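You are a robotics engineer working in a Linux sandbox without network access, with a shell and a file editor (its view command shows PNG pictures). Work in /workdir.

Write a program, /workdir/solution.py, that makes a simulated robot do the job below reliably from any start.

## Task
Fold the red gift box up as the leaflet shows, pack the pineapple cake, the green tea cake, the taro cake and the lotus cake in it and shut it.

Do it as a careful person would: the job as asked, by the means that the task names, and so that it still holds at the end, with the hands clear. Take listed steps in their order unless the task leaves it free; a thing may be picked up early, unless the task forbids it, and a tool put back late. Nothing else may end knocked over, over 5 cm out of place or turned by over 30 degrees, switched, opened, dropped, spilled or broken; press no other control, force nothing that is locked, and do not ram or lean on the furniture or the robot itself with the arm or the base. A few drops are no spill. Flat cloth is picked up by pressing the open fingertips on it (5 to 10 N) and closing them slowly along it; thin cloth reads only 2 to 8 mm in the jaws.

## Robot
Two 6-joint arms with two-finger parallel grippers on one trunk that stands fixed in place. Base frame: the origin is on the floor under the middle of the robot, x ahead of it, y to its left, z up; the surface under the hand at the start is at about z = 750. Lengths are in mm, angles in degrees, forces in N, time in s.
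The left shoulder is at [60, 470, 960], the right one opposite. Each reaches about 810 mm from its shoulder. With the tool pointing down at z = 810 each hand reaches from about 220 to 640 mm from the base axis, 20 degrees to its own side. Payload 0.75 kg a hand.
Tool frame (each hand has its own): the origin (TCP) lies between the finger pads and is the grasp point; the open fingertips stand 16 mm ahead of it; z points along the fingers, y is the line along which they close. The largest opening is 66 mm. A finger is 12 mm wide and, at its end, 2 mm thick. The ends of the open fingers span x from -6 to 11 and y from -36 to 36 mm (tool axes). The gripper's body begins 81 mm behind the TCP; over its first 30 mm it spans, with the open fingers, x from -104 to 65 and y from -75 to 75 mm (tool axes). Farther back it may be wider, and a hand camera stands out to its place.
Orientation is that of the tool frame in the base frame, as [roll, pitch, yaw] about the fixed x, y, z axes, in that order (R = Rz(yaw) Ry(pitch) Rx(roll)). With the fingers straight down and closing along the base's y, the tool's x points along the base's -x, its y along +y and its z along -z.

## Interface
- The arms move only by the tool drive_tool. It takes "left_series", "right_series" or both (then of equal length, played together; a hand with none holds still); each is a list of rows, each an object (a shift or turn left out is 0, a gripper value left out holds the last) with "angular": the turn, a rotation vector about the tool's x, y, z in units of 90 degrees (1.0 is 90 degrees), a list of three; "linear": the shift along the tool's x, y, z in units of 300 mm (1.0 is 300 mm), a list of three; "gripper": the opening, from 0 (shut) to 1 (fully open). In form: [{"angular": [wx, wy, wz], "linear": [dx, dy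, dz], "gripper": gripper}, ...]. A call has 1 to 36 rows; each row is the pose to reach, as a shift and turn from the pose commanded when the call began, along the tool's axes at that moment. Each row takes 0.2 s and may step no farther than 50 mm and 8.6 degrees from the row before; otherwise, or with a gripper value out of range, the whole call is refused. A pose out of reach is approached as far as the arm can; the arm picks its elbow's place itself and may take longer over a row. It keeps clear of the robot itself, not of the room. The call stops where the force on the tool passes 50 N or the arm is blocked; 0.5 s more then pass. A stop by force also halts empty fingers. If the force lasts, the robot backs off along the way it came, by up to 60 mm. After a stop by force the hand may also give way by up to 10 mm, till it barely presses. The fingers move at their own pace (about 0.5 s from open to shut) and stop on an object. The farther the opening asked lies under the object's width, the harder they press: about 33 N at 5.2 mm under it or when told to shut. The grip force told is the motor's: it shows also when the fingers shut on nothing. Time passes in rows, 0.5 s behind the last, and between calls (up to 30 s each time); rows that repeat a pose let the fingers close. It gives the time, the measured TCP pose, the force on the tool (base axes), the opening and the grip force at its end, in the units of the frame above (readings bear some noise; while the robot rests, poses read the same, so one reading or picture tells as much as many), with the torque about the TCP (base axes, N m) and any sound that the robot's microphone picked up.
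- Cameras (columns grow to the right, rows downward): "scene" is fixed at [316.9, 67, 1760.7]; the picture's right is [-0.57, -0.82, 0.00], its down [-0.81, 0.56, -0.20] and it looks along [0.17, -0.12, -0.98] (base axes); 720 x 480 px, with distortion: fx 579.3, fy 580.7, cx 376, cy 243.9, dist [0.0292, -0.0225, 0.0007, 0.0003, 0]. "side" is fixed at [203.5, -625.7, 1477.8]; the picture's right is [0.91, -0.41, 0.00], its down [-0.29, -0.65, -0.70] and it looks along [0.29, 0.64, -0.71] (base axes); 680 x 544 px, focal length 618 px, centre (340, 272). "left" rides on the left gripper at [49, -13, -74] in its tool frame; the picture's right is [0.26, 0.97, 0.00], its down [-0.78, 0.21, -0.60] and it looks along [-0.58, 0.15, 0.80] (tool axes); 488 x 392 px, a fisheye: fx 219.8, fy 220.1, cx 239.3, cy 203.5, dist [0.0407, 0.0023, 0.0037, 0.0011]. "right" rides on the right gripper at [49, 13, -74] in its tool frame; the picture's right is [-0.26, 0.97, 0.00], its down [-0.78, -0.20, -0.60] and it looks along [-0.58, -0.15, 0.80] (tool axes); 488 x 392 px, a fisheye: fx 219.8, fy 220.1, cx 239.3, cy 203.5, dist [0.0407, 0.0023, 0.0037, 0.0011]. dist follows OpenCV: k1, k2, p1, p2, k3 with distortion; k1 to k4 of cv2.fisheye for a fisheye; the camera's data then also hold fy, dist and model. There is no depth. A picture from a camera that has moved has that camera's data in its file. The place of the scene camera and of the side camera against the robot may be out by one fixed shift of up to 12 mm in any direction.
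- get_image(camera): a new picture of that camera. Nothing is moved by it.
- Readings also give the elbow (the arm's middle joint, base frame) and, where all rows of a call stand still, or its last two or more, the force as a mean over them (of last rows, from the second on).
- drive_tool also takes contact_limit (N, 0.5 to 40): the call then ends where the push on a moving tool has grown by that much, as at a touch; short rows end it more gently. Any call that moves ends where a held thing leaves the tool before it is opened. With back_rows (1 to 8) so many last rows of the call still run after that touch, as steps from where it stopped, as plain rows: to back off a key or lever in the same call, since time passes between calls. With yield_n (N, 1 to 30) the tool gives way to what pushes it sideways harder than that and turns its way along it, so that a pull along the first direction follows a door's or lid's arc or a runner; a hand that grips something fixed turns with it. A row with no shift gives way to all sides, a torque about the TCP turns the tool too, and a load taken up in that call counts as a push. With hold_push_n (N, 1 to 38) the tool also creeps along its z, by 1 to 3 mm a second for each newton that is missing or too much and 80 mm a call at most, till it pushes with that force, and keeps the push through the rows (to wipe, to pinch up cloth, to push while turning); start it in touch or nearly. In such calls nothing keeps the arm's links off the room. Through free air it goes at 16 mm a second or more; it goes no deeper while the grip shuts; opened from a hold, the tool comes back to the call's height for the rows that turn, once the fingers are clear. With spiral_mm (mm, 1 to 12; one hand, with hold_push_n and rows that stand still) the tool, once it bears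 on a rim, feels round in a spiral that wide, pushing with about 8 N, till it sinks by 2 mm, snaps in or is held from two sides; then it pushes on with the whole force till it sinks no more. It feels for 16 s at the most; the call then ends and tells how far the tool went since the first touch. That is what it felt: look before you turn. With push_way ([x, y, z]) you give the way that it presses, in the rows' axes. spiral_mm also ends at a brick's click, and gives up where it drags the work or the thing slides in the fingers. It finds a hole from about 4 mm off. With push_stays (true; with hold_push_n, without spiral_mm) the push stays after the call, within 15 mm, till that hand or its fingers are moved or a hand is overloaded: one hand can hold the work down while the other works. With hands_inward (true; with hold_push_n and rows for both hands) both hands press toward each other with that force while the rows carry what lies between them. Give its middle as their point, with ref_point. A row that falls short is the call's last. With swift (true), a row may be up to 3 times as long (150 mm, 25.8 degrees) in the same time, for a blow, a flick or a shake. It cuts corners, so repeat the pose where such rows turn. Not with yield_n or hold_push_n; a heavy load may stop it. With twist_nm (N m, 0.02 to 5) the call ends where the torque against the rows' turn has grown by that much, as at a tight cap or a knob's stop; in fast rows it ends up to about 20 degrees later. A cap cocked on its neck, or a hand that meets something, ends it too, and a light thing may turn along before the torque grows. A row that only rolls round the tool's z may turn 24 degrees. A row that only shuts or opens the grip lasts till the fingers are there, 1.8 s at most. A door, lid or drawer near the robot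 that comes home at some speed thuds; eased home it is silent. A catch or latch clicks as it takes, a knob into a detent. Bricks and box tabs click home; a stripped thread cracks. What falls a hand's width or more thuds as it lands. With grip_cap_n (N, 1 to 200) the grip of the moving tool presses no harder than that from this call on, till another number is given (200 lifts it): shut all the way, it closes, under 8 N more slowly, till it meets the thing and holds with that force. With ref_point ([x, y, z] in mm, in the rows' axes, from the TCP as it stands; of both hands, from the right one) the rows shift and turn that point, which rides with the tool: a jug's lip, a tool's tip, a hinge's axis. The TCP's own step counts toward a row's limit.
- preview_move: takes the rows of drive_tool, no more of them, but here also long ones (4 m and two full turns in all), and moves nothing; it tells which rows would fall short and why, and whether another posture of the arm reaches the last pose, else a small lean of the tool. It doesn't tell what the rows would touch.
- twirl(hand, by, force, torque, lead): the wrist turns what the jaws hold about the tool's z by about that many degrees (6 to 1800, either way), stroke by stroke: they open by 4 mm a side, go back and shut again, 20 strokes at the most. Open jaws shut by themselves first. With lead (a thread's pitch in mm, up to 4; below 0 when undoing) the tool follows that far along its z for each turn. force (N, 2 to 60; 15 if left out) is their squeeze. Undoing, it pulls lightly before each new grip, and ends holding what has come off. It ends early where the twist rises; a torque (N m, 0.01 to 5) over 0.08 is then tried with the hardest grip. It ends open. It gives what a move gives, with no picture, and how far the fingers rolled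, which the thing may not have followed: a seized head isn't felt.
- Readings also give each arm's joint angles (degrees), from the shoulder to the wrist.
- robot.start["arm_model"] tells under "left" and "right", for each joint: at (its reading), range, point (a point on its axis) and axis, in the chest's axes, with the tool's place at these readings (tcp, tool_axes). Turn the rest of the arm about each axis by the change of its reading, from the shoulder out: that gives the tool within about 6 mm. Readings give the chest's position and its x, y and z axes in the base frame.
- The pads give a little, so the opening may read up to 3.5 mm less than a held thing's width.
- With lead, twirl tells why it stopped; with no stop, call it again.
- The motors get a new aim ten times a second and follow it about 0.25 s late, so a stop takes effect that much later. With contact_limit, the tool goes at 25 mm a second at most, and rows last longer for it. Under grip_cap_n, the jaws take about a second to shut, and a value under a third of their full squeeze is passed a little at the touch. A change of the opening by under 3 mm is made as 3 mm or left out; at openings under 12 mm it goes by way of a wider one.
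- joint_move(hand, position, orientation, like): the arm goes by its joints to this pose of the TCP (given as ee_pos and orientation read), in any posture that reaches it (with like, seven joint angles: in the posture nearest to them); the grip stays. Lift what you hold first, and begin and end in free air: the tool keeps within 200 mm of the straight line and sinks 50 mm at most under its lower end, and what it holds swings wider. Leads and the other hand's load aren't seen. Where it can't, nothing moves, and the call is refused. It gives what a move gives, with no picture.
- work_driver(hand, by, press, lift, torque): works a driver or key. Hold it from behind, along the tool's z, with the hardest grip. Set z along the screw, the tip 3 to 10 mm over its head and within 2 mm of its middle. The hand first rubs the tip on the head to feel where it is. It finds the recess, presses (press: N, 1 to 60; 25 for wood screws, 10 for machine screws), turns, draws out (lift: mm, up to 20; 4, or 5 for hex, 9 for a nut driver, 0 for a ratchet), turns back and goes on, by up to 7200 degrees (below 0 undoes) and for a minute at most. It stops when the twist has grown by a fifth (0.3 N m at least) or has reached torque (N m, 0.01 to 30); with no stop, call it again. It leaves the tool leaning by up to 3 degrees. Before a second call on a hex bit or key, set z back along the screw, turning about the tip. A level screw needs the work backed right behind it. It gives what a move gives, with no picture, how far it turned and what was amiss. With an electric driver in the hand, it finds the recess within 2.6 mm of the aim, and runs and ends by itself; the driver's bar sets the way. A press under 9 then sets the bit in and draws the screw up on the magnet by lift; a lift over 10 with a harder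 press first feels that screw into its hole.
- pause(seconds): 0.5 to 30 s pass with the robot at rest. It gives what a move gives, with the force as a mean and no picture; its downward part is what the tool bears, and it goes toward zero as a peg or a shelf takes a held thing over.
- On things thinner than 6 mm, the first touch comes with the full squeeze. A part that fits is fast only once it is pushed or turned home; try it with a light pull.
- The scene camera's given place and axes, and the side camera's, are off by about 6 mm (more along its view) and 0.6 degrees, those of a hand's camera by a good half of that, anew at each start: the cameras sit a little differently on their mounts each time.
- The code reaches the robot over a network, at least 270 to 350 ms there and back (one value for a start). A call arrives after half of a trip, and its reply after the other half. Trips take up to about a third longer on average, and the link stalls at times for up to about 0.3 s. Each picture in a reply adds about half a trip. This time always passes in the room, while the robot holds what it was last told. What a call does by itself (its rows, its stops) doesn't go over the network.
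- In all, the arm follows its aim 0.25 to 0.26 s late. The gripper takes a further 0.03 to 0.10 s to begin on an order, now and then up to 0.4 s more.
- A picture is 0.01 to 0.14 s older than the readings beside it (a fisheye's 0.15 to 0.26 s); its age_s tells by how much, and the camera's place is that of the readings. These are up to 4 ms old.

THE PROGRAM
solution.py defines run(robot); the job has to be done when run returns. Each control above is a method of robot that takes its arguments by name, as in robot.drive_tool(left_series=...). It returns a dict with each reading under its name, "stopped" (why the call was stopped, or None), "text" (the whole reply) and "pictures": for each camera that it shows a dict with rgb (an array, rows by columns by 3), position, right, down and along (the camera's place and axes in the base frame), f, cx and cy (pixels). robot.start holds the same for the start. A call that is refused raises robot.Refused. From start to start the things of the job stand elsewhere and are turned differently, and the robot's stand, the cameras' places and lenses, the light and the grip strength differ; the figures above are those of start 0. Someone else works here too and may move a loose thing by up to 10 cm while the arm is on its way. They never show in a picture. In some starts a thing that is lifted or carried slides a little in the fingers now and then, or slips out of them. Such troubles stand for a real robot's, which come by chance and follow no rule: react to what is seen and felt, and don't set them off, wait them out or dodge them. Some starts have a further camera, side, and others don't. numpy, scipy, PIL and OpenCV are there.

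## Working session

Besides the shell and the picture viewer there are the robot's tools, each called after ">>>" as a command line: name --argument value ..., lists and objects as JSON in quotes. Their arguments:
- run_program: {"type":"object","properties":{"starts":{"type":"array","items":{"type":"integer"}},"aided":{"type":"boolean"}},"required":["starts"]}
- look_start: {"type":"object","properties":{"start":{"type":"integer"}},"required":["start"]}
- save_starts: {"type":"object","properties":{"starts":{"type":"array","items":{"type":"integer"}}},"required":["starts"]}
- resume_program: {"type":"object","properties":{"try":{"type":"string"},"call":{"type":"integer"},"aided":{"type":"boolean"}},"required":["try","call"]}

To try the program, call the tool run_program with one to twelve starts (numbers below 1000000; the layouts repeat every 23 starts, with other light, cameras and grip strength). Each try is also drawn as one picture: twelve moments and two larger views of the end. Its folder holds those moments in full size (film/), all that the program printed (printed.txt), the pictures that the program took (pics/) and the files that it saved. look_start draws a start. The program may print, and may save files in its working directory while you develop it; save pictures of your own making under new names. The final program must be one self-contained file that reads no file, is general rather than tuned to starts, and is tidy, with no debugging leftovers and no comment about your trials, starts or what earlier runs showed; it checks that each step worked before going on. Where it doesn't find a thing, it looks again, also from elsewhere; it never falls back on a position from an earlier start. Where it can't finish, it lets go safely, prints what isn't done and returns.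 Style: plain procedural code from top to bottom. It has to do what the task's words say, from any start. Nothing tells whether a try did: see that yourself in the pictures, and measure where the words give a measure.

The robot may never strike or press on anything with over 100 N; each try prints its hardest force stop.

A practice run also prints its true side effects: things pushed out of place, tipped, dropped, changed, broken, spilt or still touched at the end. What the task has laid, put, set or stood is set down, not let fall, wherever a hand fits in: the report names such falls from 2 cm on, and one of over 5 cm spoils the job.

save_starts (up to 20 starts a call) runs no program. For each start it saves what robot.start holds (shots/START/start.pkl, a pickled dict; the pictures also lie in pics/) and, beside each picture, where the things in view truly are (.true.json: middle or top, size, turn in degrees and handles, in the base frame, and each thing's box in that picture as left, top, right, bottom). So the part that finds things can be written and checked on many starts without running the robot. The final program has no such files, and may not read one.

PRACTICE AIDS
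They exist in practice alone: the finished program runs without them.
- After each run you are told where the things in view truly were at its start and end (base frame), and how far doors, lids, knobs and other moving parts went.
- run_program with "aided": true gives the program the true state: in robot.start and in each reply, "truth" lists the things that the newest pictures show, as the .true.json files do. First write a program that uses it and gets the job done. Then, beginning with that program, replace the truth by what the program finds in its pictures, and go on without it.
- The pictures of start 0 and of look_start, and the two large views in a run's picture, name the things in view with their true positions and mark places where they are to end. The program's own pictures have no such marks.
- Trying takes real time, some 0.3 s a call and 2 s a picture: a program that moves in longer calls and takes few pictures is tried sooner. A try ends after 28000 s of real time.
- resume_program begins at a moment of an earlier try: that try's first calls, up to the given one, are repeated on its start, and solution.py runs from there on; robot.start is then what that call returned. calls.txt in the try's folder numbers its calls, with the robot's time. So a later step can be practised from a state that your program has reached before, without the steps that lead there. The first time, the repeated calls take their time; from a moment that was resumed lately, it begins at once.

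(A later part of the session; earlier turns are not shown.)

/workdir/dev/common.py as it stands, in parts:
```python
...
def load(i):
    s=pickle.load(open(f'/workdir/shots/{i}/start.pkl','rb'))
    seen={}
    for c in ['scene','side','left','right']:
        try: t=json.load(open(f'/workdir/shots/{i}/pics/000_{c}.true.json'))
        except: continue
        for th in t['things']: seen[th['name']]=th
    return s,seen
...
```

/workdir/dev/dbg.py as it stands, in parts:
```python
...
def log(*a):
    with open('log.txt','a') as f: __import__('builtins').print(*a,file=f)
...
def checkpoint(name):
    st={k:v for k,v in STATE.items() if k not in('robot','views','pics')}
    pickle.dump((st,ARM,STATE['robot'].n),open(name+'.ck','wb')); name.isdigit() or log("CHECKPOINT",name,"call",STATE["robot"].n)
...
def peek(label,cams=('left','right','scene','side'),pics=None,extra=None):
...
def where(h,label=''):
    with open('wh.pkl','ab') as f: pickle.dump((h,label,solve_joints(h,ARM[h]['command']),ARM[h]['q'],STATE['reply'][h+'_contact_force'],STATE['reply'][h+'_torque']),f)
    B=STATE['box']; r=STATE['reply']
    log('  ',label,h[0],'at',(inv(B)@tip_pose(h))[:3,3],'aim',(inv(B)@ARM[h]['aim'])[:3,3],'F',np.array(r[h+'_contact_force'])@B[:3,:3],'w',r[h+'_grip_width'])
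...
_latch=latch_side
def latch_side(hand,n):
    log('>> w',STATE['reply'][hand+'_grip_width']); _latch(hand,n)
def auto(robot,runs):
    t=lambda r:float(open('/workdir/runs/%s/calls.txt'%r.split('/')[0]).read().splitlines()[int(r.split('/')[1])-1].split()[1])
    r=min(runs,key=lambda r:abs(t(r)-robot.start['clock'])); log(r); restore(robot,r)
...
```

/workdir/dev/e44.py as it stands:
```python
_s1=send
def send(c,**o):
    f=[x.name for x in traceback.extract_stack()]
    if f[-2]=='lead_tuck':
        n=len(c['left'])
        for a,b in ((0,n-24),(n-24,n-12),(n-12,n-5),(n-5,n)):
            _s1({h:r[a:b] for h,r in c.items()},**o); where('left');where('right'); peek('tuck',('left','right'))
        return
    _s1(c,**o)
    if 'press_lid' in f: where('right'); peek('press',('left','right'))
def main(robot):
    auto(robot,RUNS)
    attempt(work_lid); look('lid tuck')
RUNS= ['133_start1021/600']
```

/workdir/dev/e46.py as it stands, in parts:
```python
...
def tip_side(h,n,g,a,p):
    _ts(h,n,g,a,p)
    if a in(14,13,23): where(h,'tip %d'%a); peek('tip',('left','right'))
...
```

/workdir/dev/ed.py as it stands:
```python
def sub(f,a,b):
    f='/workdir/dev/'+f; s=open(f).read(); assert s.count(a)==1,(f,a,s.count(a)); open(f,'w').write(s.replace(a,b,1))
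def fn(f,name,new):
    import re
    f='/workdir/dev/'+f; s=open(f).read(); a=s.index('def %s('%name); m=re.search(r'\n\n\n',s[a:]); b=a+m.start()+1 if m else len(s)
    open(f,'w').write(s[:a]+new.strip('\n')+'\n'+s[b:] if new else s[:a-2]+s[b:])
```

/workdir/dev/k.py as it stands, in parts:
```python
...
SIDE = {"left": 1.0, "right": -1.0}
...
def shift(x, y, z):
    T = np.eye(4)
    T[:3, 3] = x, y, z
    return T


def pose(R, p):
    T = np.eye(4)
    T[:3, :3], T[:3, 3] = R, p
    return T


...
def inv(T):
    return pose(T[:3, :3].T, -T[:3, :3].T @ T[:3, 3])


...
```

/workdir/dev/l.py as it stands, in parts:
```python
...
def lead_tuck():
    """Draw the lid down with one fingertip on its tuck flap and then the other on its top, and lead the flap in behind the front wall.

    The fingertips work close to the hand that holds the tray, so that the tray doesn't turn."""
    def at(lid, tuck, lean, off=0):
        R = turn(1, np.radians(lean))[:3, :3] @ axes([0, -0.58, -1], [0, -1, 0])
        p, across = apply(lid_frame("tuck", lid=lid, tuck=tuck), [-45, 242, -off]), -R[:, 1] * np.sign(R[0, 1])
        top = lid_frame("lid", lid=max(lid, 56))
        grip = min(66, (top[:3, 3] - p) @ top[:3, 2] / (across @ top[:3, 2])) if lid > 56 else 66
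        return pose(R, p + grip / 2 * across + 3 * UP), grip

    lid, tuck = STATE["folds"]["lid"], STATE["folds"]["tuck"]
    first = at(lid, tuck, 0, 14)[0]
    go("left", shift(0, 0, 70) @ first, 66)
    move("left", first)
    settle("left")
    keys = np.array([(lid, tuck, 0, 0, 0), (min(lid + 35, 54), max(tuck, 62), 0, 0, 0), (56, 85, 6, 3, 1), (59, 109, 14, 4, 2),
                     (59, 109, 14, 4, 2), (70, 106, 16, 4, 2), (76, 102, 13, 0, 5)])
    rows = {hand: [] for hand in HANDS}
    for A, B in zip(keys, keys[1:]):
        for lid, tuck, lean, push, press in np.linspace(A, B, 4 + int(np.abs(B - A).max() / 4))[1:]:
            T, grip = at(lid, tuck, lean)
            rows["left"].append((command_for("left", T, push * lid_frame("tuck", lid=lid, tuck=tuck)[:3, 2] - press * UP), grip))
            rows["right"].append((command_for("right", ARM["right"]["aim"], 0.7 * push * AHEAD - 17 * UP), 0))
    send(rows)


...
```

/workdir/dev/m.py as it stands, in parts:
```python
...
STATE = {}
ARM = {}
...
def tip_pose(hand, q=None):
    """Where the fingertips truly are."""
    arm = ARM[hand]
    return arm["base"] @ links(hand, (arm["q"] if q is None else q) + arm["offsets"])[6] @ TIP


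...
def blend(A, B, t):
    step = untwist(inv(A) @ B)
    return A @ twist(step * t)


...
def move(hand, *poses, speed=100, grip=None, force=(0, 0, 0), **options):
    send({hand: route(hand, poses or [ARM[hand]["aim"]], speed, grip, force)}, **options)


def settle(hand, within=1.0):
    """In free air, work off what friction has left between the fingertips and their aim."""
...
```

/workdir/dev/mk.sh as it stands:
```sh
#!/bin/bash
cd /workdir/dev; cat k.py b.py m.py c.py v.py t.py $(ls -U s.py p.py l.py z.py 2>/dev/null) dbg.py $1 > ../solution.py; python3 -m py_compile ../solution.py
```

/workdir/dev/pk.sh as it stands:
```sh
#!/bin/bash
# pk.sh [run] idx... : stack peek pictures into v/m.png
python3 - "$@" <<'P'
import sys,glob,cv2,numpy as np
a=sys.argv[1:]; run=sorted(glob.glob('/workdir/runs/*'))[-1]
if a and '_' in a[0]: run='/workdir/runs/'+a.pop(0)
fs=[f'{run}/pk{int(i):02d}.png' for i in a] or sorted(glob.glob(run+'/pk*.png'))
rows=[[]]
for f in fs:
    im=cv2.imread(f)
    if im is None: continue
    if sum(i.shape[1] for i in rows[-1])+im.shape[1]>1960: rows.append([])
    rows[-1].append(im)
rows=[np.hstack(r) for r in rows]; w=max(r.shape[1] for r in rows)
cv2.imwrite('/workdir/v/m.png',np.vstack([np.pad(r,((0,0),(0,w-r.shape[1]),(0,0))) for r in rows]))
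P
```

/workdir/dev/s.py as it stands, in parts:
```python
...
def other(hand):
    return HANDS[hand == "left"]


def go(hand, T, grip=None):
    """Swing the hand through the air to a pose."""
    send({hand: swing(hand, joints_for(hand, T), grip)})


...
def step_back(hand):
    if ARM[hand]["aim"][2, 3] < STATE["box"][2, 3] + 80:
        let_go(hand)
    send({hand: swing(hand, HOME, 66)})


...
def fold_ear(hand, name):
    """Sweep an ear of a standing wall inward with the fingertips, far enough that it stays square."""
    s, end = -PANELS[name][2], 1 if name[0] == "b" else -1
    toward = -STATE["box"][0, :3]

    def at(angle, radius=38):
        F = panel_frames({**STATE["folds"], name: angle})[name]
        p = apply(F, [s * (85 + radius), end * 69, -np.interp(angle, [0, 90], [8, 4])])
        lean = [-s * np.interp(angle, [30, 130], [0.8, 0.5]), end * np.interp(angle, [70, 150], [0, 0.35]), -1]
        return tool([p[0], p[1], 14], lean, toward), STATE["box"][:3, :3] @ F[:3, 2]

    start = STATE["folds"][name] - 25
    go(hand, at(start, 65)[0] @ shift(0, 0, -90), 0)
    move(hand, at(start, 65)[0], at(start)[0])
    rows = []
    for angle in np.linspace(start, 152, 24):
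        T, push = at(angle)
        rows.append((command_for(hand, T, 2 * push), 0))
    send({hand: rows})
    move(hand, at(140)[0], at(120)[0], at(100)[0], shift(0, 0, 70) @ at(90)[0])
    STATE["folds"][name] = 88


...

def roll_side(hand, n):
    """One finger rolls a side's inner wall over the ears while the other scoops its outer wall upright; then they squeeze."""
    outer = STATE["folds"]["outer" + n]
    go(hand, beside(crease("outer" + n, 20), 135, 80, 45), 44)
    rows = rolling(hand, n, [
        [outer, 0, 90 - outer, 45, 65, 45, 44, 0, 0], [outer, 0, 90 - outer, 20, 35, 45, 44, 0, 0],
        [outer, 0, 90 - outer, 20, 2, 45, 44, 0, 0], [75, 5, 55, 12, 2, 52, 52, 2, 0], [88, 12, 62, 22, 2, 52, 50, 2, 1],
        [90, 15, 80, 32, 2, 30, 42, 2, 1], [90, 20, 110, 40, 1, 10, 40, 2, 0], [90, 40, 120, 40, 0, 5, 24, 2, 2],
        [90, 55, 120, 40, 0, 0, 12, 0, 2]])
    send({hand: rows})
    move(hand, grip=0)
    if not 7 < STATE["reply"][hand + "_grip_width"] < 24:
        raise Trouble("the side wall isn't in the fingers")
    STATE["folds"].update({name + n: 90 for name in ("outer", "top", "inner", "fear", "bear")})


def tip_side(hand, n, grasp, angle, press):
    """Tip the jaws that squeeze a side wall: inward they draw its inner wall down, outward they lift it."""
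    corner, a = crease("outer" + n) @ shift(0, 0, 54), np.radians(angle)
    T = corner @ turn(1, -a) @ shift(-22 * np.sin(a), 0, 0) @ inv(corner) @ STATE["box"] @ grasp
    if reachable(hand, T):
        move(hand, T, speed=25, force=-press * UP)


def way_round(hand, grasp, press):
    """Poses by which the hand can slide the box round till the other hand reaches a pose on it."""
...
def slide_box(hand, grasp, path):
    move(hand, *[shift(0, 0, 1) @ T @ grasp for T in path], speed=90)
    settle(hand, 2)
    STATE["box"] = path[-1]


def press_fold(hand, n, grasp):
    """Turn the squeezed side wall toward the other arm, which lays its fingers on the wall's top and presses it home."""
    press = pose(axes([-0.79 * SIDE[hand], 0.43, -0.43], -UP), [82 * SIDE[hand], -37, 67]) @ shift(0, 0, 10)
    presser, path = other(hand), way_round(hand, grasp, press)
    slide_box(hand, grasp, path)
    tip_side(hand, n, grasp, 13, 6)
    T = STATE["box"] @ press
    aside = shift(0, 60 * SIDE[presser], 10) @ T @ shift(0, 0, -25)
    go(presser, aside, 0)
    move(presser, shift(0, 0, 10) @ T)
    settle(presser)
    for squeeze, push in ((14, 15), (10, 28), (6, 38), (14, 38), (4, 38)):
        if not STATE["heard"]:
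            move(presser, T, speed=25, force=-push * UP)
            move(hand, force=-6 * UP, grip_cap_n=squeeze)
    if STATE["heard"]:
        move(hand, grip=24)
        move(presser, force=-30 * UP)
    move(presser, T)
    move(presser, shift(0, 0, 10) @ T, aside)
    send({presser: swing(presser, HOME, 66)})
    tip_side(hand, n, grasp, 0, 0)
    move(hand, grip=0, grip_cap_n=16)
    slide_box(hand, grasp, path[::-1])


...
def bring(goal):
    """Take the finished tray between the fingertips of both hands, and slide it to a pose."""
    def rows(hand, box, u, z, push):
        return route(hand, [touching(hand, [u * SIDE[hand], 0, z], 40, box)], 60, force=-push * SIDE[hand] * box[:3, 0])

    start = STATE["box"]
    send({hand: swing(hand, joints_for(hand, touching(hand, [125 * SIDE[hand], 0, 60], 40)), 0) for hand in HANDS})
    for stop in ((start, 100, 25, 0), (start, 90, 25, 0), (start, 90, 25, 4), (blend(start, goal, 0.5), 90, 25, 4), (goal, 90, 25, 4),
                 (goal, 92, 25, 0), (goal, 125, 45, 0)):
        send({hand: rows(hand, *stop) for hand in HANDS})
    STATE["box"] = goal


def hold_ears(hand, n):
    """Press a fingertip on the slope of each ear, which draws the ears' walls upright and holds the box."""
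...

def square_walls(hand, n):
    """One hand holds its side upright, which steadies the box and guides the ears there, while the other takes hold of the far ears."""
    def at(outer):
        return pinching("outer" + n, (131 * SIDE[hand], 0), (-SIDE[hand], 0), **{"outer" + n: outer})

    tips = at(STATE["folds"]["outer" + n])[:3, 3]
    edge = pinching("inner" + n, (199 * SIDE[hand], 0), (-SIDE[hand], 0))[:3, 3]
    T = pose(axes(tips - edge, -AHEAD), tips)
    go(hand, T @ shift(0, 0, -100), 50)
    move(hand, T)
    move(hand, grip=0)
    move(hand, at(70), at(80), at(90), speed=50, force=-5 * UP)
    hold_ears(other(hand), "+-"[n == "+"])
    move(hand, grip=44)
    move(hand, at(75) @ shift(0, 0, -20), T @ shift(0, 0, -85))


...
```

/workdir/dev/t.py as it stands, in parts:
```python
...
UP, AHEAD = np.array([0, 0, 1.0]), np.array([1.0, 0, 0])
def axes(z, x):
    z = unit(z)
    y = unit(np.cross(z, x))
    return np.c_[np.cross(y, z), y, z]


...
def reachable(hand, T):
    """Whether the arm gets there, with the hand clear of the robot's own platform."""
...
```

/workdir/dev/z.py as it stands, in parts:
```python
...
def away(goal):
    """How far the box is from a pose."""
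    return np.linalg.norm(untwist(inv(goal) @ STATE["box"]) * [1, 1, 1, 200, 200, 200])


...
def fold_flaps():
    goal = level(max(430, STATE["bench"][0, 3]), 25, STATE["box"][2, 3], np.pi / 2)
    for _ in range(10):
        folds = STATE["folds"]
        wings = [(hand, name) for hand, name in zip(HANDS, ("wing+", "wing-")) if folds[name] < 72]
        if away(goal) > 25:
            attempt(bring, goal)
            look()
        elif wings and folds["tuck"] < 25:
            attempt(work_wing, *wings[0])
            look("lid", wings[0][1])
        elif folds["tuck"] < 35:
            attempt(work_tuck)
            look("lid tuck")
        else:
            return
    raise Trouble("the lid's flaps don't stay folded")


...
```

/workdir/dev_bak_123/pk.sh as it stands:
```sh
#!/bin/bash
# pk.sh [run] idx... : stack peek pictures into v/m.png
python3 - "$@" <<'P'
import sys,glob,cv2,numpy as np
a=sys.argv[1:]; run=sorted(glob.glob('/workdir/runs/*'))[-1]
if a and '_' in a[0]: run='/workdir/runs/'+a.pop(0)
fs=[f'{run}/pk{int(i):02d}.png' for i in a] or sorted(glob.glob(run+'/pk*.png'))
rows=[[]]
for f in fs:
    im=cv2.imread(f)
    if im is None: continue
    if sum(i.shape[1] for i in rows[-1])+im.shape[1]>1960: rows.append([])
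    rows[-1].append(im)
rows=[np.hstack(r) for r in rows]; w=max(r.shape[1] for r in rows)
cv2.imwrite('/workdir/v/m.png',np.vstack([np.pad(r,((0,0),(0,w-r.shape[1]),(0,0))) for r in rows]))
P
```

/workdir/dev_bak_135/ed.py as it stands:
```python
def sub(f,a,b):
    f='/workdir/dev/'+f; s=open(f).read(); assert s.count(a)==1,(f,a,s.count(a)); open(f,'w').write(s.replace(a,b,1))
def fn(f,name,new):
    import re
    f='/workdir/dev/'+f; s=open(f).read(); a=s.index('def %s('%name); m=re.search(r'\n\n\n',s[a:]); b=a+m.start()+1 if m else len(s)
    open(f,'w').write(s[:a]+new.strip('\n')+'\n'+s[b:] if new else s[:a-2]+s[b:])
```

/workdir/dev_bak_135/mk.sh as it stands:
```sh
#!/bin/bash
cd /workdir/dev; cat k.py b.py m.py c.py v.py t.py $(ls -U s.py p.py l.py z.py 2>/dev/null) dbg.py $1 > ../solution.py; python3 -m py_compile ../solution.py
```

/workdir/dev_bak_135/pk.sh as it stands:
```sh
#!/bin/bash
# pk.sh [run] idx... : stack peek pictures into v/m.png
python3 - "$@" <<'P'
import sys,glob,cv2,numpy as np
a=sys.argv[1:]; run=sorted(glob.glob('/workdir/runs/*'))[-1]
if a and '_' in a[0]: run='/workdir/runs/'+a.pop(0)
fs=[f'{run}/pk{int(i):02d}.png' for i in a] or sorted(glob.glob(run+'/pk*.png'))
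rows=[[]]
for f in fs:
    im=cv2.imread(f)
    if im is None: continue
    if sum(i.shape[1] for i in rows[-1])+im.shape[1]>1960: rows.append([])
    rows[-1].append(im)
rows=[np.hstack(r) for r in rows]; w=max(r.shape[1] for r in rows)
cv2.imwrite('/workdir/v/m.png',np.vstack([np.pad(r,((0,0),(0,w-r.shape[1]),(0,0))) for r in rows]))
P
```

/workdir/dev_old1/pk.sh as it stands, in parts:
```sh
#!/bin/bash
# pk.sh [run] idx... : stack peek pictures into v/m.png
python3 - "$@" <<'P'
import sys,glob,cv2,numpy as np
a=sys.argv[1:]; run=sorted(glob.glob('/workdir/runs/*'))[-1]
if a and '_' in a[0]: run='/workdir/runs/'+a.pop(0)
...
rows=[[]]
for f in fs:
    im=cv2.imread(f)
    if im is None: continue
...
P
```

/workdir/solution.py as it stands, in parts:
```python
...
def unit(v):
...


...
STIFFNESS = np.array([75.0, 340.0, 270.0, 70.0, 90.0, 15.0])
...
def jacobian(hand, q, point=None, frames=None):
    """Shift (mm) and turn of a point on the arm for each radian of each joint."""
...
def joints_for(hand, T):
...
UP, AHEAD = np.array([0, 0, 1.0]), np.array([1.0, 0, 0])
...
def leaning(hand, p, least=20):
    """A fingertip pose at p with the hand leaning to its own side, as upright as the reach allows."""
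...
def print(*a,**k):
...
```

```bash
cd /workdir/dev && cat ../runs/140_start1003/log.txt | cut -c1-200
```

```text
116_start1003/275
>> 275 fold_side left +
>> 275 work_side left +
   ! 291 stopped in row 12 (left hand): the held thing left the tool; the commanded pose is now the measured one
    l at [84.8 18.9 17.4] aim [83.8 20.  18.8] F [2.1 0.6 3.9] w 12.9
    r at [-80.3  -0.6  41.8] aim [-83.1   0.7  39.4] F [-4.4  2.8 17.8] w 21.0
#0 roll: back=92 bear+=90 bear-=94 fear+=90 fear-=91 inner+=123 outer+=90 top+=50 | box 402 4 752 89 t0
>> w 8.1
   tip 14 l at [88.  18.2 13.5] aim [89.1 20.  15.1] F [ 7.6  5.  16.3] w 13.5
#1 tip: bear-=96 fear-=93 inner+=119 top+=60 | box 402 3 752 89 t0
   tip 23 l at [90.8 18.1 12.6] aim [92.2 20.  14.4] F [ 6.5  3.8 16. ] w 20.4
#2 tip:  | box 402 3 752 89 t0
   tip 13 l at [85.3 20.  18.4] aim [88.8 20.  15.1] F [ 7.4 -2.5  5.7] w 11.1
#3 tip: bear-=85 front=90 lid=-47 | box 359 56 755 -31 t2
    l at [82.5 23.6 12.1] aim [88.8 20.  15.1] F [ 2.8 -1.1 -2. ] w 12.9
    r at [ 70.9 -29.8  63.5] aim [ 74.1 -32.7  62.7] F [-0.2 -2.7 17.9] w 0.0
#4 press: inner+=115 top+=65 | box 357 60 752 -30 t0
    l at [82.8 23.8 12. ] aim [88.8 20.  15.1] F [ 1.2  0.7 -4.8] w 13.2
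    r at [ 70.9 -29.4  63. ] aim [ 74.1 -32.7  62.7] F [-0.1 -1.6 28.3] w 0.0
#5 press: inner+=113 top+=67 | box 357 60 752 -30 t0
    l at [83.1 23.7 12.1] aim [88.8 20.  15.1] F [ 1.6 -0.3 -4.4] w 13.8
    r at [ 70.8 -29.2  62.3] aim [ 74.1 -32.7  62.7] F [ 0.2 -1.5 37.1] w 0.0
#6 press: front=88 inner+=110 top+=70 | box 357 60 752 -30 t0
    l at [83.3 23.7 12.1] aim [88.8 20.  15.1] F [ 4.3 -1.2 -1.8] w 13.5
    r at [ 70.8 -29.2  62.2] aim [ 74.1 -32.7  62.7] F [-0.9 -0.5 35.6] w 0.0
#7 press:  | box 357 60 752 -30 t0
    l at [83.4 23.6 12. ] aim [88.8 20.  15.1] F [-0.2  0.7 -1.3] w 14.1
    r at [ 70.8 -29.2  62.2] aim [ 74.1 -32.7  62.7] F [-1.2 -1.1 36.5] w 0.0
#8 press:  | box 357 60 752 -30 t0
look 0.82 (1s) box [403.7  -0.3 750.2] 89.4 moved [-0.6 -0.2  0.2] back=76 bear+=91 bear-=86 fear+=88 fear-=82 front=80 inner+=81 lid=-47 outer+=53 top+=35
#9 look: bear+=84 fear-=80 inner+=72 outer+=52 top+=41 | box 400 2 752 90 t0
>> 365 work_side left +
TROUBLE a place is out of the left hand's reach False ['work_side:1732', 'square_walls:1254', 'go:878', 'joints_for:289']
#10 trouble:  | box 400 2 752 90 t0
look 0.83 (1s) box [403.6  -0.3 750.2] 89.5 moved [-0.1  0.   0. ] back=76 bear+=93 bear-=89 fear+=86 fear-=83 front=80 inner+=81 lid=-46 outer+=53 top+=35
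#11 look:  | box 400 2 752 90 t0
TROUBLE a side wall doesn't click in ['fold_side:1750']
#12 trouble:  | box 400 2 752 90 t0
CHECKPOINT end call 393
```

```bash
cd /workdir/dev && python3 - <<'E'
from ed import *
sub('dbg.py',"log('>> w',STATE['reply'][hand+'_grip_width']); _latch(hand,n)","log('>> w',STATE['reply'][hand+'_grip_width']); checkpoint('%d'%STATE['robot'].n); _latch(hand,n)")
E
grep -h -A3 "click" ../runs/1[0-3]*/log.txt | grep -o "top[+-]=[0-9]*" | cut -d= -f2 | sort -n | uniq -c | awk '{printf "%s:%s ",$2,$1}'; echo
cat > e47.py <<'E'
def press_fold(hand, n, grasp):
    def rep(s): where('left',s);where('right'); peek(s,('left','right'))
    press = pose(axes([-0.79 * SIDE[hand], 0.43, -0.43], -UP), [82 * SIDE[hand], -37, 67]) @ shift(0, 0, 10)
    presser, path = other(hand), way_round(hand, grasp, press)
    slide_box(hand, grasp, path)
    tip_side(hand, n, grasp, 13, 6)
    T = STATE["box"] @ press
    aside = shift(0, 60 * SIDE[presser], 10) @ T @ shift(0, 0, -25)
    go(presser, aside, 0)
    move(presser, shift(0, 0, 10) @ T)
    settle(presser)
    STATE['x']=(grasp,T,aside,path); checkpoint('%d'%STATE['robot'].n); log('ck',STATE['robot'].n)
    move(presser, T, speed=25, force=-15 * UP)
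    move(presser, T, speed=25, force=-38 * UP); rep('38 full')
    tip_side(hand, n, grasp, 13, 22); rep('push22')
    tip_side(hand, n, grasp, 21, 22); rep('tip21')
    move(presser, T, speed=25, force=-45 * UP); rep('45')
    move(hand, force=-22 * UP, grip_cap_n=10); rep('cap10')
def main(robot):
    auto(robot,RUNS); STATE['heard']=[]
    square_walls('left','+'); roll_side('left','+')
    grasp = inv(STATE["box"]) @ ARM['left']["aim"]
    grasp[::2, 3] = 85, (tip_pose('left') - STATE["box"])[2, 3]
    tip_side('left','+',grasp,14,15); tip_side('left','+',grasp,0,0); step_back('right'); press_fold('left','+',grasp)
RUNS= ['116_start1003/275']
E
./mk.sh e47.py && echo built
```

```text
78:4 79:4 80:3 81:5 82:1 84:4 85:1 86:3 87:2 88:2 89:1 90:81 91:4 92:3 
built
```

>>> resume_program --try "116_start1003" --call 275 --aided true

```text
start 1003: the program ran to its end; ended at 651 s after 44 calls; force stops 0; side effects: gift box right side is still touched; gift box right roll is still touched; gift box right inner is still touched; picture: runs/141_start1003/film.png
truly, at the start (base frame, mm): red gift box middle [379.0, -52.0, 752.0], turned -49.0 degrees; pineapple cake middle [355.0, 192.0, 761.0], turned 87.0 degrees; red gift box inside top [382.0, -49.0, 753.0], turned -49.0 degrees; green tea cake middle [555.0, 318.0, 761.0], turned -67.0 degrees; taro cake middle [440.0, -352.0, 761.0], turned -4.0 degrees; lotus cake middle [358.0, -408.0, 761.0], turned 105.0 degrees; red gift box right front ear middle [390.0, -185.0, 752.0], turned to -0.0 degrees (shut 90.0, open 0.0); red gift box front wall middle [318.0, -104.0, 752.0], turned to 0.0 degrees (shut 90.0, open 0.0); red gift box right outer wall middle [454.0, -139.0, 752.0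], turned to -0.0 degrees (shut 90.0, open 0.0); red gift box right wall top middle [474.0, -162.0, 752.0], turned to 0.0 degrees (shut 90.0, open 0.0); red gift box right inner wall middle [493.0, -184.0, 752.0], turned to 0.0 degrees (shut 90.0, open 0.0); red gift box right back ear middle [510.0, -82.0, 752.0], turned to 0.0 degrees (shut 90.0, open 0.0); red gift box left inner wall middle [266.0, 81.0, 752.0], turned to 0.0 degrees (shut 90.0, open 0.0); red gift box left wall top middle [285.0, 59.0, 752.0], turned to 0.0 degrees (shut 90.0, open 0.0); red gift box left front ear middle [249.0, -21.0, 752.0], turned to -0.0 degrees (shut 90.0, open 0.0); red gift box left outer wall middle [305.0, 36.0, 752.0], turned to -0.0 degrees (shut 90.0, open 0.0)
truly, at the end (base frame, mm): red gift box middle [357.0, 60.0, 752.0], turned -30.0 degrees; pineapple cake middle [338.0, 339.0, 761.0], turned 87.0 degrees; red gift box inside top [359.0, 63.0, 753.0], turned -30.0 degrees; green tea cake middle [555.0, 318.0, 761.0], turned -67.0 degrees; taro cake middle [440.0, -352.0, 761.0], turned -4.0 degrees; lotus cake middle [358.0, -408.0, 761.0], turned 105.0 degrees; red gift box right inner wall middle [428.0, 20.0, 778.0], turned to 86.6 degrees (shut 90.0, open 0.0); red gift box right outer wall middle [433.0, 16.0, 779.0], turned to 90.5 degrees (shut 90.0, open 0.0); red gift box right wall top middle [430.0, 18.0, 805.0], turned to 93.9 degrees (shut 90.0, open 0.0); red gift box right front ear middle [415.0, -9.0, 777.0], turned to 90.0 degrees (shut 90.0, open 0.0); red gift box back wall middle [383.0, 106.0, 779.0], turned to 91.4 degrees (shut 90.0, open 0.0); red gift box front wall middle [330.0, 12.0, 778.0], turned to 89.0 degrees (shut 90.0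, open 0.0); red gift box right lid wing middle [485.0, 91.0, 843.0], turned to 1.0 degrees (shut 90.0, open 0.0); red gift box lid middle [401.0, 138.0, 842.0], turned to -46.8 degrees (shut 90.0, open 0.0); red gift box left back ear middle [296.0, 129.0, 777.0], turned to 84.9 degrees (shut 90.0, open 0.0); red gift box left front ear middle [264.0, 77.0, 777.0], turned to 80.2 degrees (shut 90.0, open 0.0)
truly, parts that move: red gift box right front ear turns from 90 (shut) to 0 (open) degrees: -0 at the start, -0 to 90.1 on the way, 90 at the end; red gift box front wall turns from 90 (shut) to 0 (open) degrees: 0 at the start, 0 to 89.1 on the way, 89 at the end; red gift box right outer wall turns from 90 (shut) to 0 (open) degrees: -0 at the start, -0 to 90.5 on the way, 90.5 at the end; red gift box right wall top turns from 90 (shut) to 0 (open) degrees: 0 at the start, -2.7 to 93.9 on the way, 93.9 at the end; red gift box right inner wall turns from 90 (shut) to 0 (open) degrees: 0 at the start, 0 to 126.7 on the way, 86.6 at the end; red gift box right back ear turns from 90 (shut) to 0 (open) degrees: 0 at the start, 0 to 90.1 on the way, 90 at the end; red gift box left inner wall turns from 90 (shut) to 0 (open) degrees: 0 at the start, 0 to 0 on the way, -0 at the end; red gift box left wall top turns from 90 (shut) to 0 (open) degrees: 0 at the start, 0 to 0 on the way, -0 at the end
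```

```bash
cd /workdir/dev && cat ../runs/141_start1003/log.txt | cut -c1-200; ./pk.sh 141_start1003 0 3
```

```text
116_start1003/275
ck 303
   38 full l at [82.8 22.3 16.5] aim [88.  20.  18.5] F [ 4.8 -0.6 -3.7] w 12.0
    r at [ 71.8 -29.4  63.1] aim [ 74.1 -32.7  62.7] F [-1.1 -1.6 38. ] w 0.0
#0 38 full: back=92 bear+=90 bear-=85 fear+=90 front=89 inner+=115 lid=-47 outer+=90 top+=65 | box 357 60 752 -30 t0
   ! 308 heard: click, click
   push22 l at [82.7 22.5 15.7] aim [88.  20.  18.5] F [ 4.3 -1.2  7.6] w 12.3
    r at [ 70.6 -29.3  60.9] aim [ 74.1 -32.7  62.7] F [-1.3 -0.9 35.1] w 0.0
#1 push22: inner+=97 top+=83 | box 357 60 752 -30 t0
   tip21 l at [85.  22.5 14.5] aim [90.2 20.  17.8] F [13.6 -5.5 10.3] w 18.3
    r at [ 70.2 -29.3  59.6] aim [ 74.1 -32.7  62.7] F [-1.9  2.2 33. ] w 0.0
#2 tip21: inner+=87 top+=94 | box 357 60 752 -30 t0
   45 l at [85.  22.7 14.5] aim [90.2 20.  17.8] F [12.2 -4.9 10.2] w 18.3
    r at [ 70.1 -29.2  59.6] aim [ 74.1 -32.7  62.7] F [-5.3 -4.  39.1] w 0.0
#3 45:  | box 357 60 752 -30 t0
   cap10 l at [85.1 22.6 14.3] aim [90.2 20.  17.8] F [10.2 -2.3 10.9] w 18.9
    r at [ 70.1 -29.2  59.6] aim [ 74.1 -32.7  62.7] F [-5.8 -6.1 38.7] w 0.0
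#4 cap10:  | box 357 60 752 -30 t0
CHECKPOINT end call 319
```

View /workdir/v/m.png

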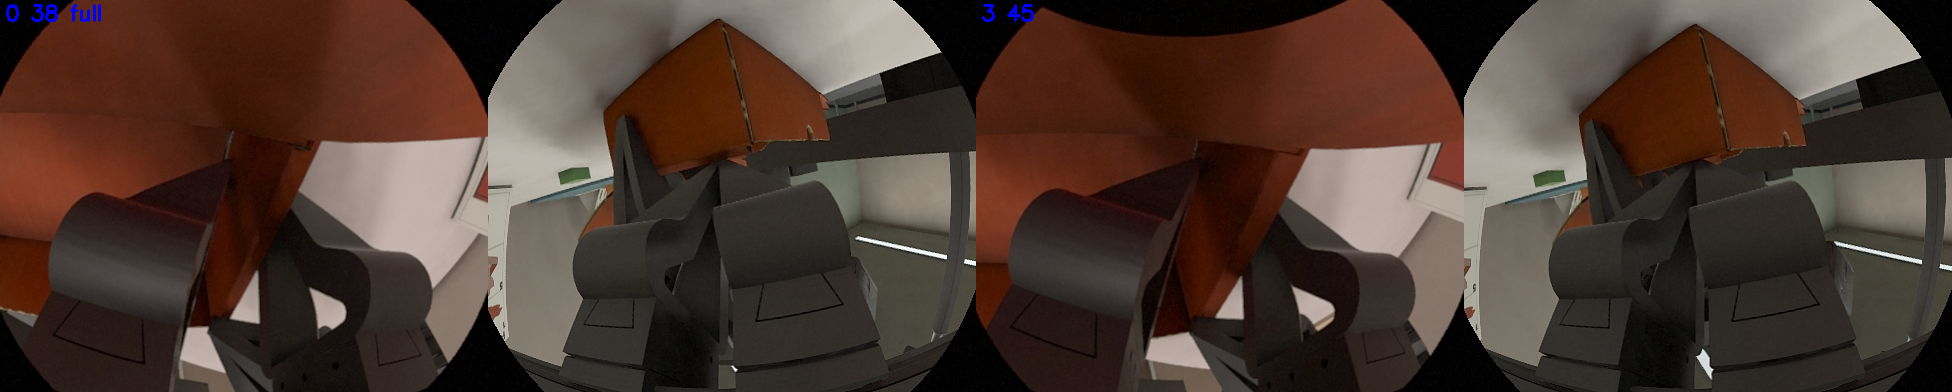

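```bash
cd /workdir/dev && python3 - <<'E'
from ed import *
sub('s.py','''    for squeeze, push in ((14, 15), (10, 28), (6, 38), (14, 38), (4, 38)):
        if not STATE["heard"]:
            move(presser, T, speed=25, force=-push * UP)
            move(hand, force=-6 * UP, grip_cap_n=squeeze)
    if STATE["heard"]:
        move(hand, grip=24)''','''    for push, squeeze, angle, pull in ((15, 14, 13, 6), (28, 10, 13, 6), (36, 200, 13, 22), (38, 200, 20, 22), (38, 6, 10, 6), (40, 200, 20, 24)):
        if not STATE["heard"]:
            move(presser, T, speed=25, force=-push * UP)
            tip_side(hand, n, grasp, angle, pull, grip_cap_n=squeeze)
    if STATE["heard"]:
        move(hand, grip=28)''')
sub('s.py','def tip_side(hand, n, grasp, angle, press):','def tip_side(hand, n, grasp, angle, press, **options):')
sub('s.py','''    if reachable(hand, T):
        move(hand, T, speed=25, force=-press * UP)''','''    move(hand, T if reachable(hand, T) else ARM[hand]["aim"], speed=25, force=-press * UP, **options)''')
sub('s.py','def roll_side(hand, n):','def roll_side(hand, n, held=True):')
sub('s.py','''    send({hand: rows})
    move(hand, grip=0)
    if not 7''','''    send({hand: rows[:11]})
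    if not held:
        hold_ears(other(hand), "+-"[n == "+"])
    send({hand: rows[11:]})
    move(hand, grip=0)
    if not 7''')
sub('z.py','''    else:
        square_walls(hand, n)
        roll_side(hand, n)
''','''    else:
        straight_up = angles[1] + angles[2] < 65
        if straight_up:
            square_walls(hand, n)
        roll_side(hand, n, held=straight_up)
''')
E
./mk.sh e44.py && echo built
```

```text
built
```

>>> resume_program --try "133_start1021" --call 600 --aided true

```text
start 1021: the program ran to its end; ended at 1316 s after 44 calls; force stops 0; side effects: none; picture: runs/142_start1021/film.png
truly, at the start (base frame, mm): red gift box middle [341.0, 117.0, 742.0], turned -70.0 degrees; pineapple cake middle [498.0, 359.0, 751.0], turned 29.0 degrees; red gift box inside top [345.0, 119.0, 743.0], turned -70.0 degrees; green tea cake middle [397.0, 380.0, 751.0], turned 122.0 degrees; taro cake middle [307.0, -188.0, 751.0], turned 107.0 degrees; lotus cake middle [450.0, -161.0, 751.0], turned 150.0 degrees; red gift box right inner wall middle [401.0, -46.0, 742.0], turned to 0.0 degrees (shut 90.0, open 0.0); red gift box right wall top middle [391.0, -19.0, 742.0], turned to 0.0 degrees (shut 90.0, open 0.0); red gift box right front ear middle [304.0, -12.0, 742.0], turned to -0.0 degrees (shut 90.0, open 0.0); red gift box right outer wall middle [381.0, 9.0, 742.0], turned to -0.0 degrees (shut 90.0, open 0.0); red gift box right back ear middle [453.0, 43.0, 742.0], turned to 0.0 degrees (shut 90.0, open 0.0); red gift box front wall middle [266.0, 90.0, 742.0], turned to 0.0 degrees (shut 90.0, open 0.0); red gift box back wall middle [417.0, 145.0, 742.0], turned to -0.0 degrees (shut 90.0, open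 0.0); red gift box left wall top middle [291.0, 253.0, 742.0], turned to 0.0 degrees (shut 90.0, open 0.0); red gift box left outer wall middle [301.0, 225.0, 742.0], turned to -0.0 degrees (shut 90.0, open 0.0); red gift box left inner wall middle [281.0, 281.0, 742.0], turned to 0.0 degrees (shut 90.0, open 0.0)
truly, at the end (base frame, mm): red gift box left wall top middle [426.0, -60.0, 795.0], turned to 93.7 degrees (shut 90.0, open 0.0); red gift box right wall top middle [426.0, 111.0, 795.0], turned to 92.9 degrees (shut 90.0, open 0.0); red gift box left outer wall middle [426.0, -63.0, 768.0], turned to 89.5 degrees (shut 90.0, open 0.0); red gift box left lid wing middle [426.0, -52.0, 773.0], turned to 88.8 degrees (shut 90.0, open 0.0); red gift box left inner wall middle [426.0, -56.0, 768.0], turned to 85.6 degrees (shut 90.0, open 0.0); red gift box right outer wall middle [426.0, 114.0, 768.0], turned to 89.5 degrees (shut 90.0, open 0.0); red gift box right lid wing middle [425.0, 103.0, 773.0], turned to 88.8 degrees (shut 90.0, open 0.0); red gift box right inner wall middle [426.0, 107.0, 768.0], turned to 86.3 degrees (shut 90.0, open 0.0); red gift box lid middle [425.0, 25.0, 792.0], turned to 91.5 degrees (shut 90.0, open 0.0); red gift box back wall middle [372.0, 25.0, 768.0], turned to 91.0 degrees (shut 90.0, open 0.0); red gift box front wall middle [480.0, 26.0, 768.0], turned to 89.4 degrees (shut 90.0, open 0.0); leaflet middle [724.0, 224.0, 873.0], turned -74.0 degrees
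truly, parts that move: red gift box right inner wall turns from 90 (shut) to 0 (open) degrees: 0 at the start, 0 to 86.3 on the way, 86.3 at the end; red gift box right wall top turns from 90 (shut) to 0 (open) degrees: 0 at the start, 0 to 92.9 on the way, 92.9 at the end; red gift box right front ear turns from 90 (shut) to 0 (open) degrees: -0 at the start, -0 to -0 on the way, -0 at the end; red gift box right outer wall turns from 90 (shut) to 0 (open) degrees: -0 at the start, -0 to 89.5 on the way, 89.5 at the end; red gift box right back ear turns from 90 (shut) to 0 (open) degrees: 0 at the start, 0 to 0 on the way, 0 at the end; red gift box front wall turns from 90 (shut) to 0 (open) degrees: 0 at the start, 0 to 89.5 on the way, 89.4 at the end; red gift box back wall turns from 90 (shut) to 0 (open) degrees: -0 at the start, -0 to 91.1 on the way, 91 at the end; red gift box left wall top turns from 90 (shut) to 0 (open) degrees: 0 at the start, 0 to 93.7 on the way, 93.7 at the end
```

```bash
cd /workdir/dev && cat ../runs/142_start1021/log.txt | sed 's/aim \[[^]]*\]//' | cut -c1-200
```

```text
133_start1021/600
>> 600 work_lid
    l at [-45.6 -11.  119.1]  F [5.5 4.1 2.8] w 66.0
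    r at [-83.8  -1.2  56.9]  F [-2.7  4.1 15.8] w 0.0
#0 tuck: back=90 front=90 inner-=86 lid=48 outer-=90 top+=93 top-=94 tuck=76 wing+=87 wing-=88 | box 428 25 742 90 t0
    l at [-45.9 -20.4  91.5]  F [4.  1.6 4. ] w 43.1
    r at [-83.3  -1.   57. ]  F [-1.1  4.1 15.7] w 0.0
#1 tuck: back=89 bear-=90 fear-=90 lid=62 tuck=111 | box 428 25 742 90 t0
    l at [-45.9 -21.3  76.3]  F [-1.2 -6.3  3.5] w 50.2
    r at [-83.3  -1.   57. ]  F [-1.9  4.6 16.5] w 0.0
#2 tuck: lid=69 tuck=109 | box 428 25 742 90 t0
    l at [-43.5 -19.7  65. ]  F [-6.6 -8.3  2. ] w 65.5
    r at [-83.8  -0.9  57.1]  F [-0.6  1.  15.9] w 0.0
#3 tuck: lid=72 tuck=101 | box 428 25 742 90 t0
    r at [-83.7  -1.2  57.5]  F [-2.9  4.6  2.1] w 0.0
#4 press:  | box 428 25 742 90 t0
    r at [-65.   -8.3  79.6]  F [-2.5  2.9  4.4] w 0.0
#5 press:  | box 428 25 742 90 t0
    r at [-64.1  -7.1  79.3]  F [-1.2  2.1  3.5] w 0.0
#6 press:  | box 426 26 742 90 t0
    r at [-63.4  -8.6  70.7]  F [-0.8 -0.5  3.6] w 0.0
#7 press: lid=80 tuck=97 | box 426 26 742 90 t0
    r at [-64.9  -6.2  57.6]  F [ 0.1 -0.6  3.8] w 0.0
#8 press: lid=90 tuck=89 | box 426 26 742 90 t0
    r at [-65.1  -7.2  54.6]  F [-2.2  0.7 15.1] w 0.0
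#9 press: back=91 | box 426 25 742 90 t0
   lid r at [-65.1  -7.2  54.6]  F [-2.2  0.7 15.1] w 0.0
    r at [-63.7 -10.3 135.5]  F [ 0.6 -0.7 -3.7] w 0.0
#10 press: inner+=86 | box 426 25 742 90 t0
look 0.63 (3s) box [420.9  23.7 739.1] 89.9 moved [ 0.9  2.3 -0. ] back=91 bear+=90 bear-=90 fear+=90 fear-=90 front=91 inner+=90 inner-=90 lid=85 outer+=90 outer-=90 top+=90 top-=90 tuck=85 wing+=86 
#11 look: outer+=90 | box 426 25 742 90 t0
CHECKPOINT end call 644
```

```bash
cd /workdir/dev; python3 - <<'E'
from ed import *
sub('l.py','(76, 102, 13, 0, 5)','(75, 103, 14, 0, 4)')
sub('s.py','(start, 90, 25, 4), (blend(start, goal, 0.5), 90, 25, 4), (goal, 90, 25, 4),','(start, 90, 25, 7), (blend(start, goal, 0.5), 90, 25, 7), (goal, 90, 25, 7),')
sub('z.py','if away(goal) > 25:','if away(goal) > 19:')
E
for d in ../runs/{109,110,111,112,116,127,133}_*; do [ -f $d/log.txt ] && echo "${d##*/} $(grep -o '^>> [0-9]* \(drag\|push\)_blank\|^TROUBLE.*_blank' $d/log.txt | sed 's/>> [0-9]* drag_blank/D/; s/>> [0-9]* push_blank/P/; s/TROUBLE.*/!/' | tr -d '\n')"; done | awk '{printf "%s:%s  ",$1,$2}' | sed 's/_start/_/g'
```

```text
109_14:D  109_17:D  109_4:D  109_7:D  110_11:DD  110_19:DD  110_21:D  110_22:DDD  110_5:DD  110_6:D  111_5:  112_13:  112_28:  112_5:  116_1001:D  116_1002:D  116_1003:D  116_1004:DD  116_1005:DDPPP!D  116_5:  127_1006:D  127_1007:D  127_1008:DD  127_1009:DD  127_1010:DD  127_1011:DDDP  127_1012:D  127_1013:D  133_1014:DDPP  133_1015:DD  133_1016:DD  133_1017:D  133_1018:DPDPPPPPP!DP!DP!DP!D!  133_1019:D  133_1020:D  133_1021:DDD  
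```

```bash
cd /workdir/dev && cat e24.py | head -50; cat > an41.py <<'E'
import sys; sys.path.insert(0,'/workdir')
from solution import *
import builtins; print=builtins.print
st,arm,n=pickle.load(open('/workdir/runs/133_start1018/204.ck','rb')); STATE.update(st); ARM.update(arm)
for p in ([323,-175],[450,-50],[400,-330],[520,-150]):
    ray=unit(np.r_[p,0]-[60,-470,0])
    out=[]
    for name,T in [('now',leaning('right',np.r_[p,753]))]+[(t,pose(axes(ray*np.tan(np.radians(t))-UP,-AHEAD),np.r_[p,753])) for t in (0,-15,-30)]:
        if not reachable('right',T): out.append('%s:-'%name); continue
        J=jacobian('right',joints_for('right',T))[:3]; C=J@np.diag(1/STIFFNESS)@J.T/1000
        out.append('%s: mu %.2f side %.2f'%(name,C[2,2]/(C[2]@ray),C[2,2]/(C[2]@np.cross(UP,ray))))
    print(p,out)
E
python3 an41.py
```

```text
def main(robot):
    restore(robot,'081_start16/109'); STATE['robot']=robot; F=STATE['folds']; F.update(FLAT)
    _n=note
    def step(f,*a,**k):
        STATE['folds'].update(k); STATE['heard']=[]
        try: f(*a)
        except Trouble as e: print('TROUBLE',f.__name__,e,[x.name for x in traceback.extract_tb(e.__traceback__)][1:])
        look()
    step(raise_lid,'left'); step(raise_lid,'left',lid=5); step(lift_front_wall,'right',1,lid=15); step(lift_front_wall,'right',1,lid=32); step(press_front_wall,'right',1,front=25)
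    step(press_back_wall,'left',1,front=80,lid=15); step(press_back_wall,'left',1,lid=30)
    step(face_box,back=79,lid=-45,**{e:-33 for e in('fear+','fear-','bear+','bear-')})
    for h,n in zip(HANDS,'+-'): step(work_ears,h,['fear'+n,'bear'+n])
    for h,n in zip(HANDS,'+-'):
        step(work_side,h,n); step(work_side,h,n,**{'inner'+n:14}); step(work_side,h,n,**{'inner'+n:36}); step(work_side,h,n,**{'inner'+n:66}); step(work_side,h,n,**{'inner'+n:42,'outer'+n:46})
        step(work_side,h,n,**{'inner'+n:65,'outer'+n:46,'top'+n:35})
    step(press_tops)
    step(bring,level(430,25,STATE['box'][2,3],np.pi/2))
    step(work_wing,'left','wing+'); step(work_wing,'right','wing-'); step(work_tuck); step(work_lid)
[323, -175] ['now: mu 1.03 side -11.59', '0: mu 1.10 side 140.72', '-15: mu 1.75 side 35.11', '-30: mu 3.71 side 29.42']
[450, -50] ['now: mu 1.60 side 109.71', '0: mu 1.92 side 62.40', '-15:-', '-30:-']
[400, -330] ['now: mu 1.08 side 235.71', '0: mu 1.01 side 164.88', '-15: mu 1.68 side 35.72', '-30: mu 3.98 side 29.11']
[520, -150] ['now: mu 1.62 side 33.37', '0: mu 1.83 side 66.80', '-15:-', '-30:-']
```

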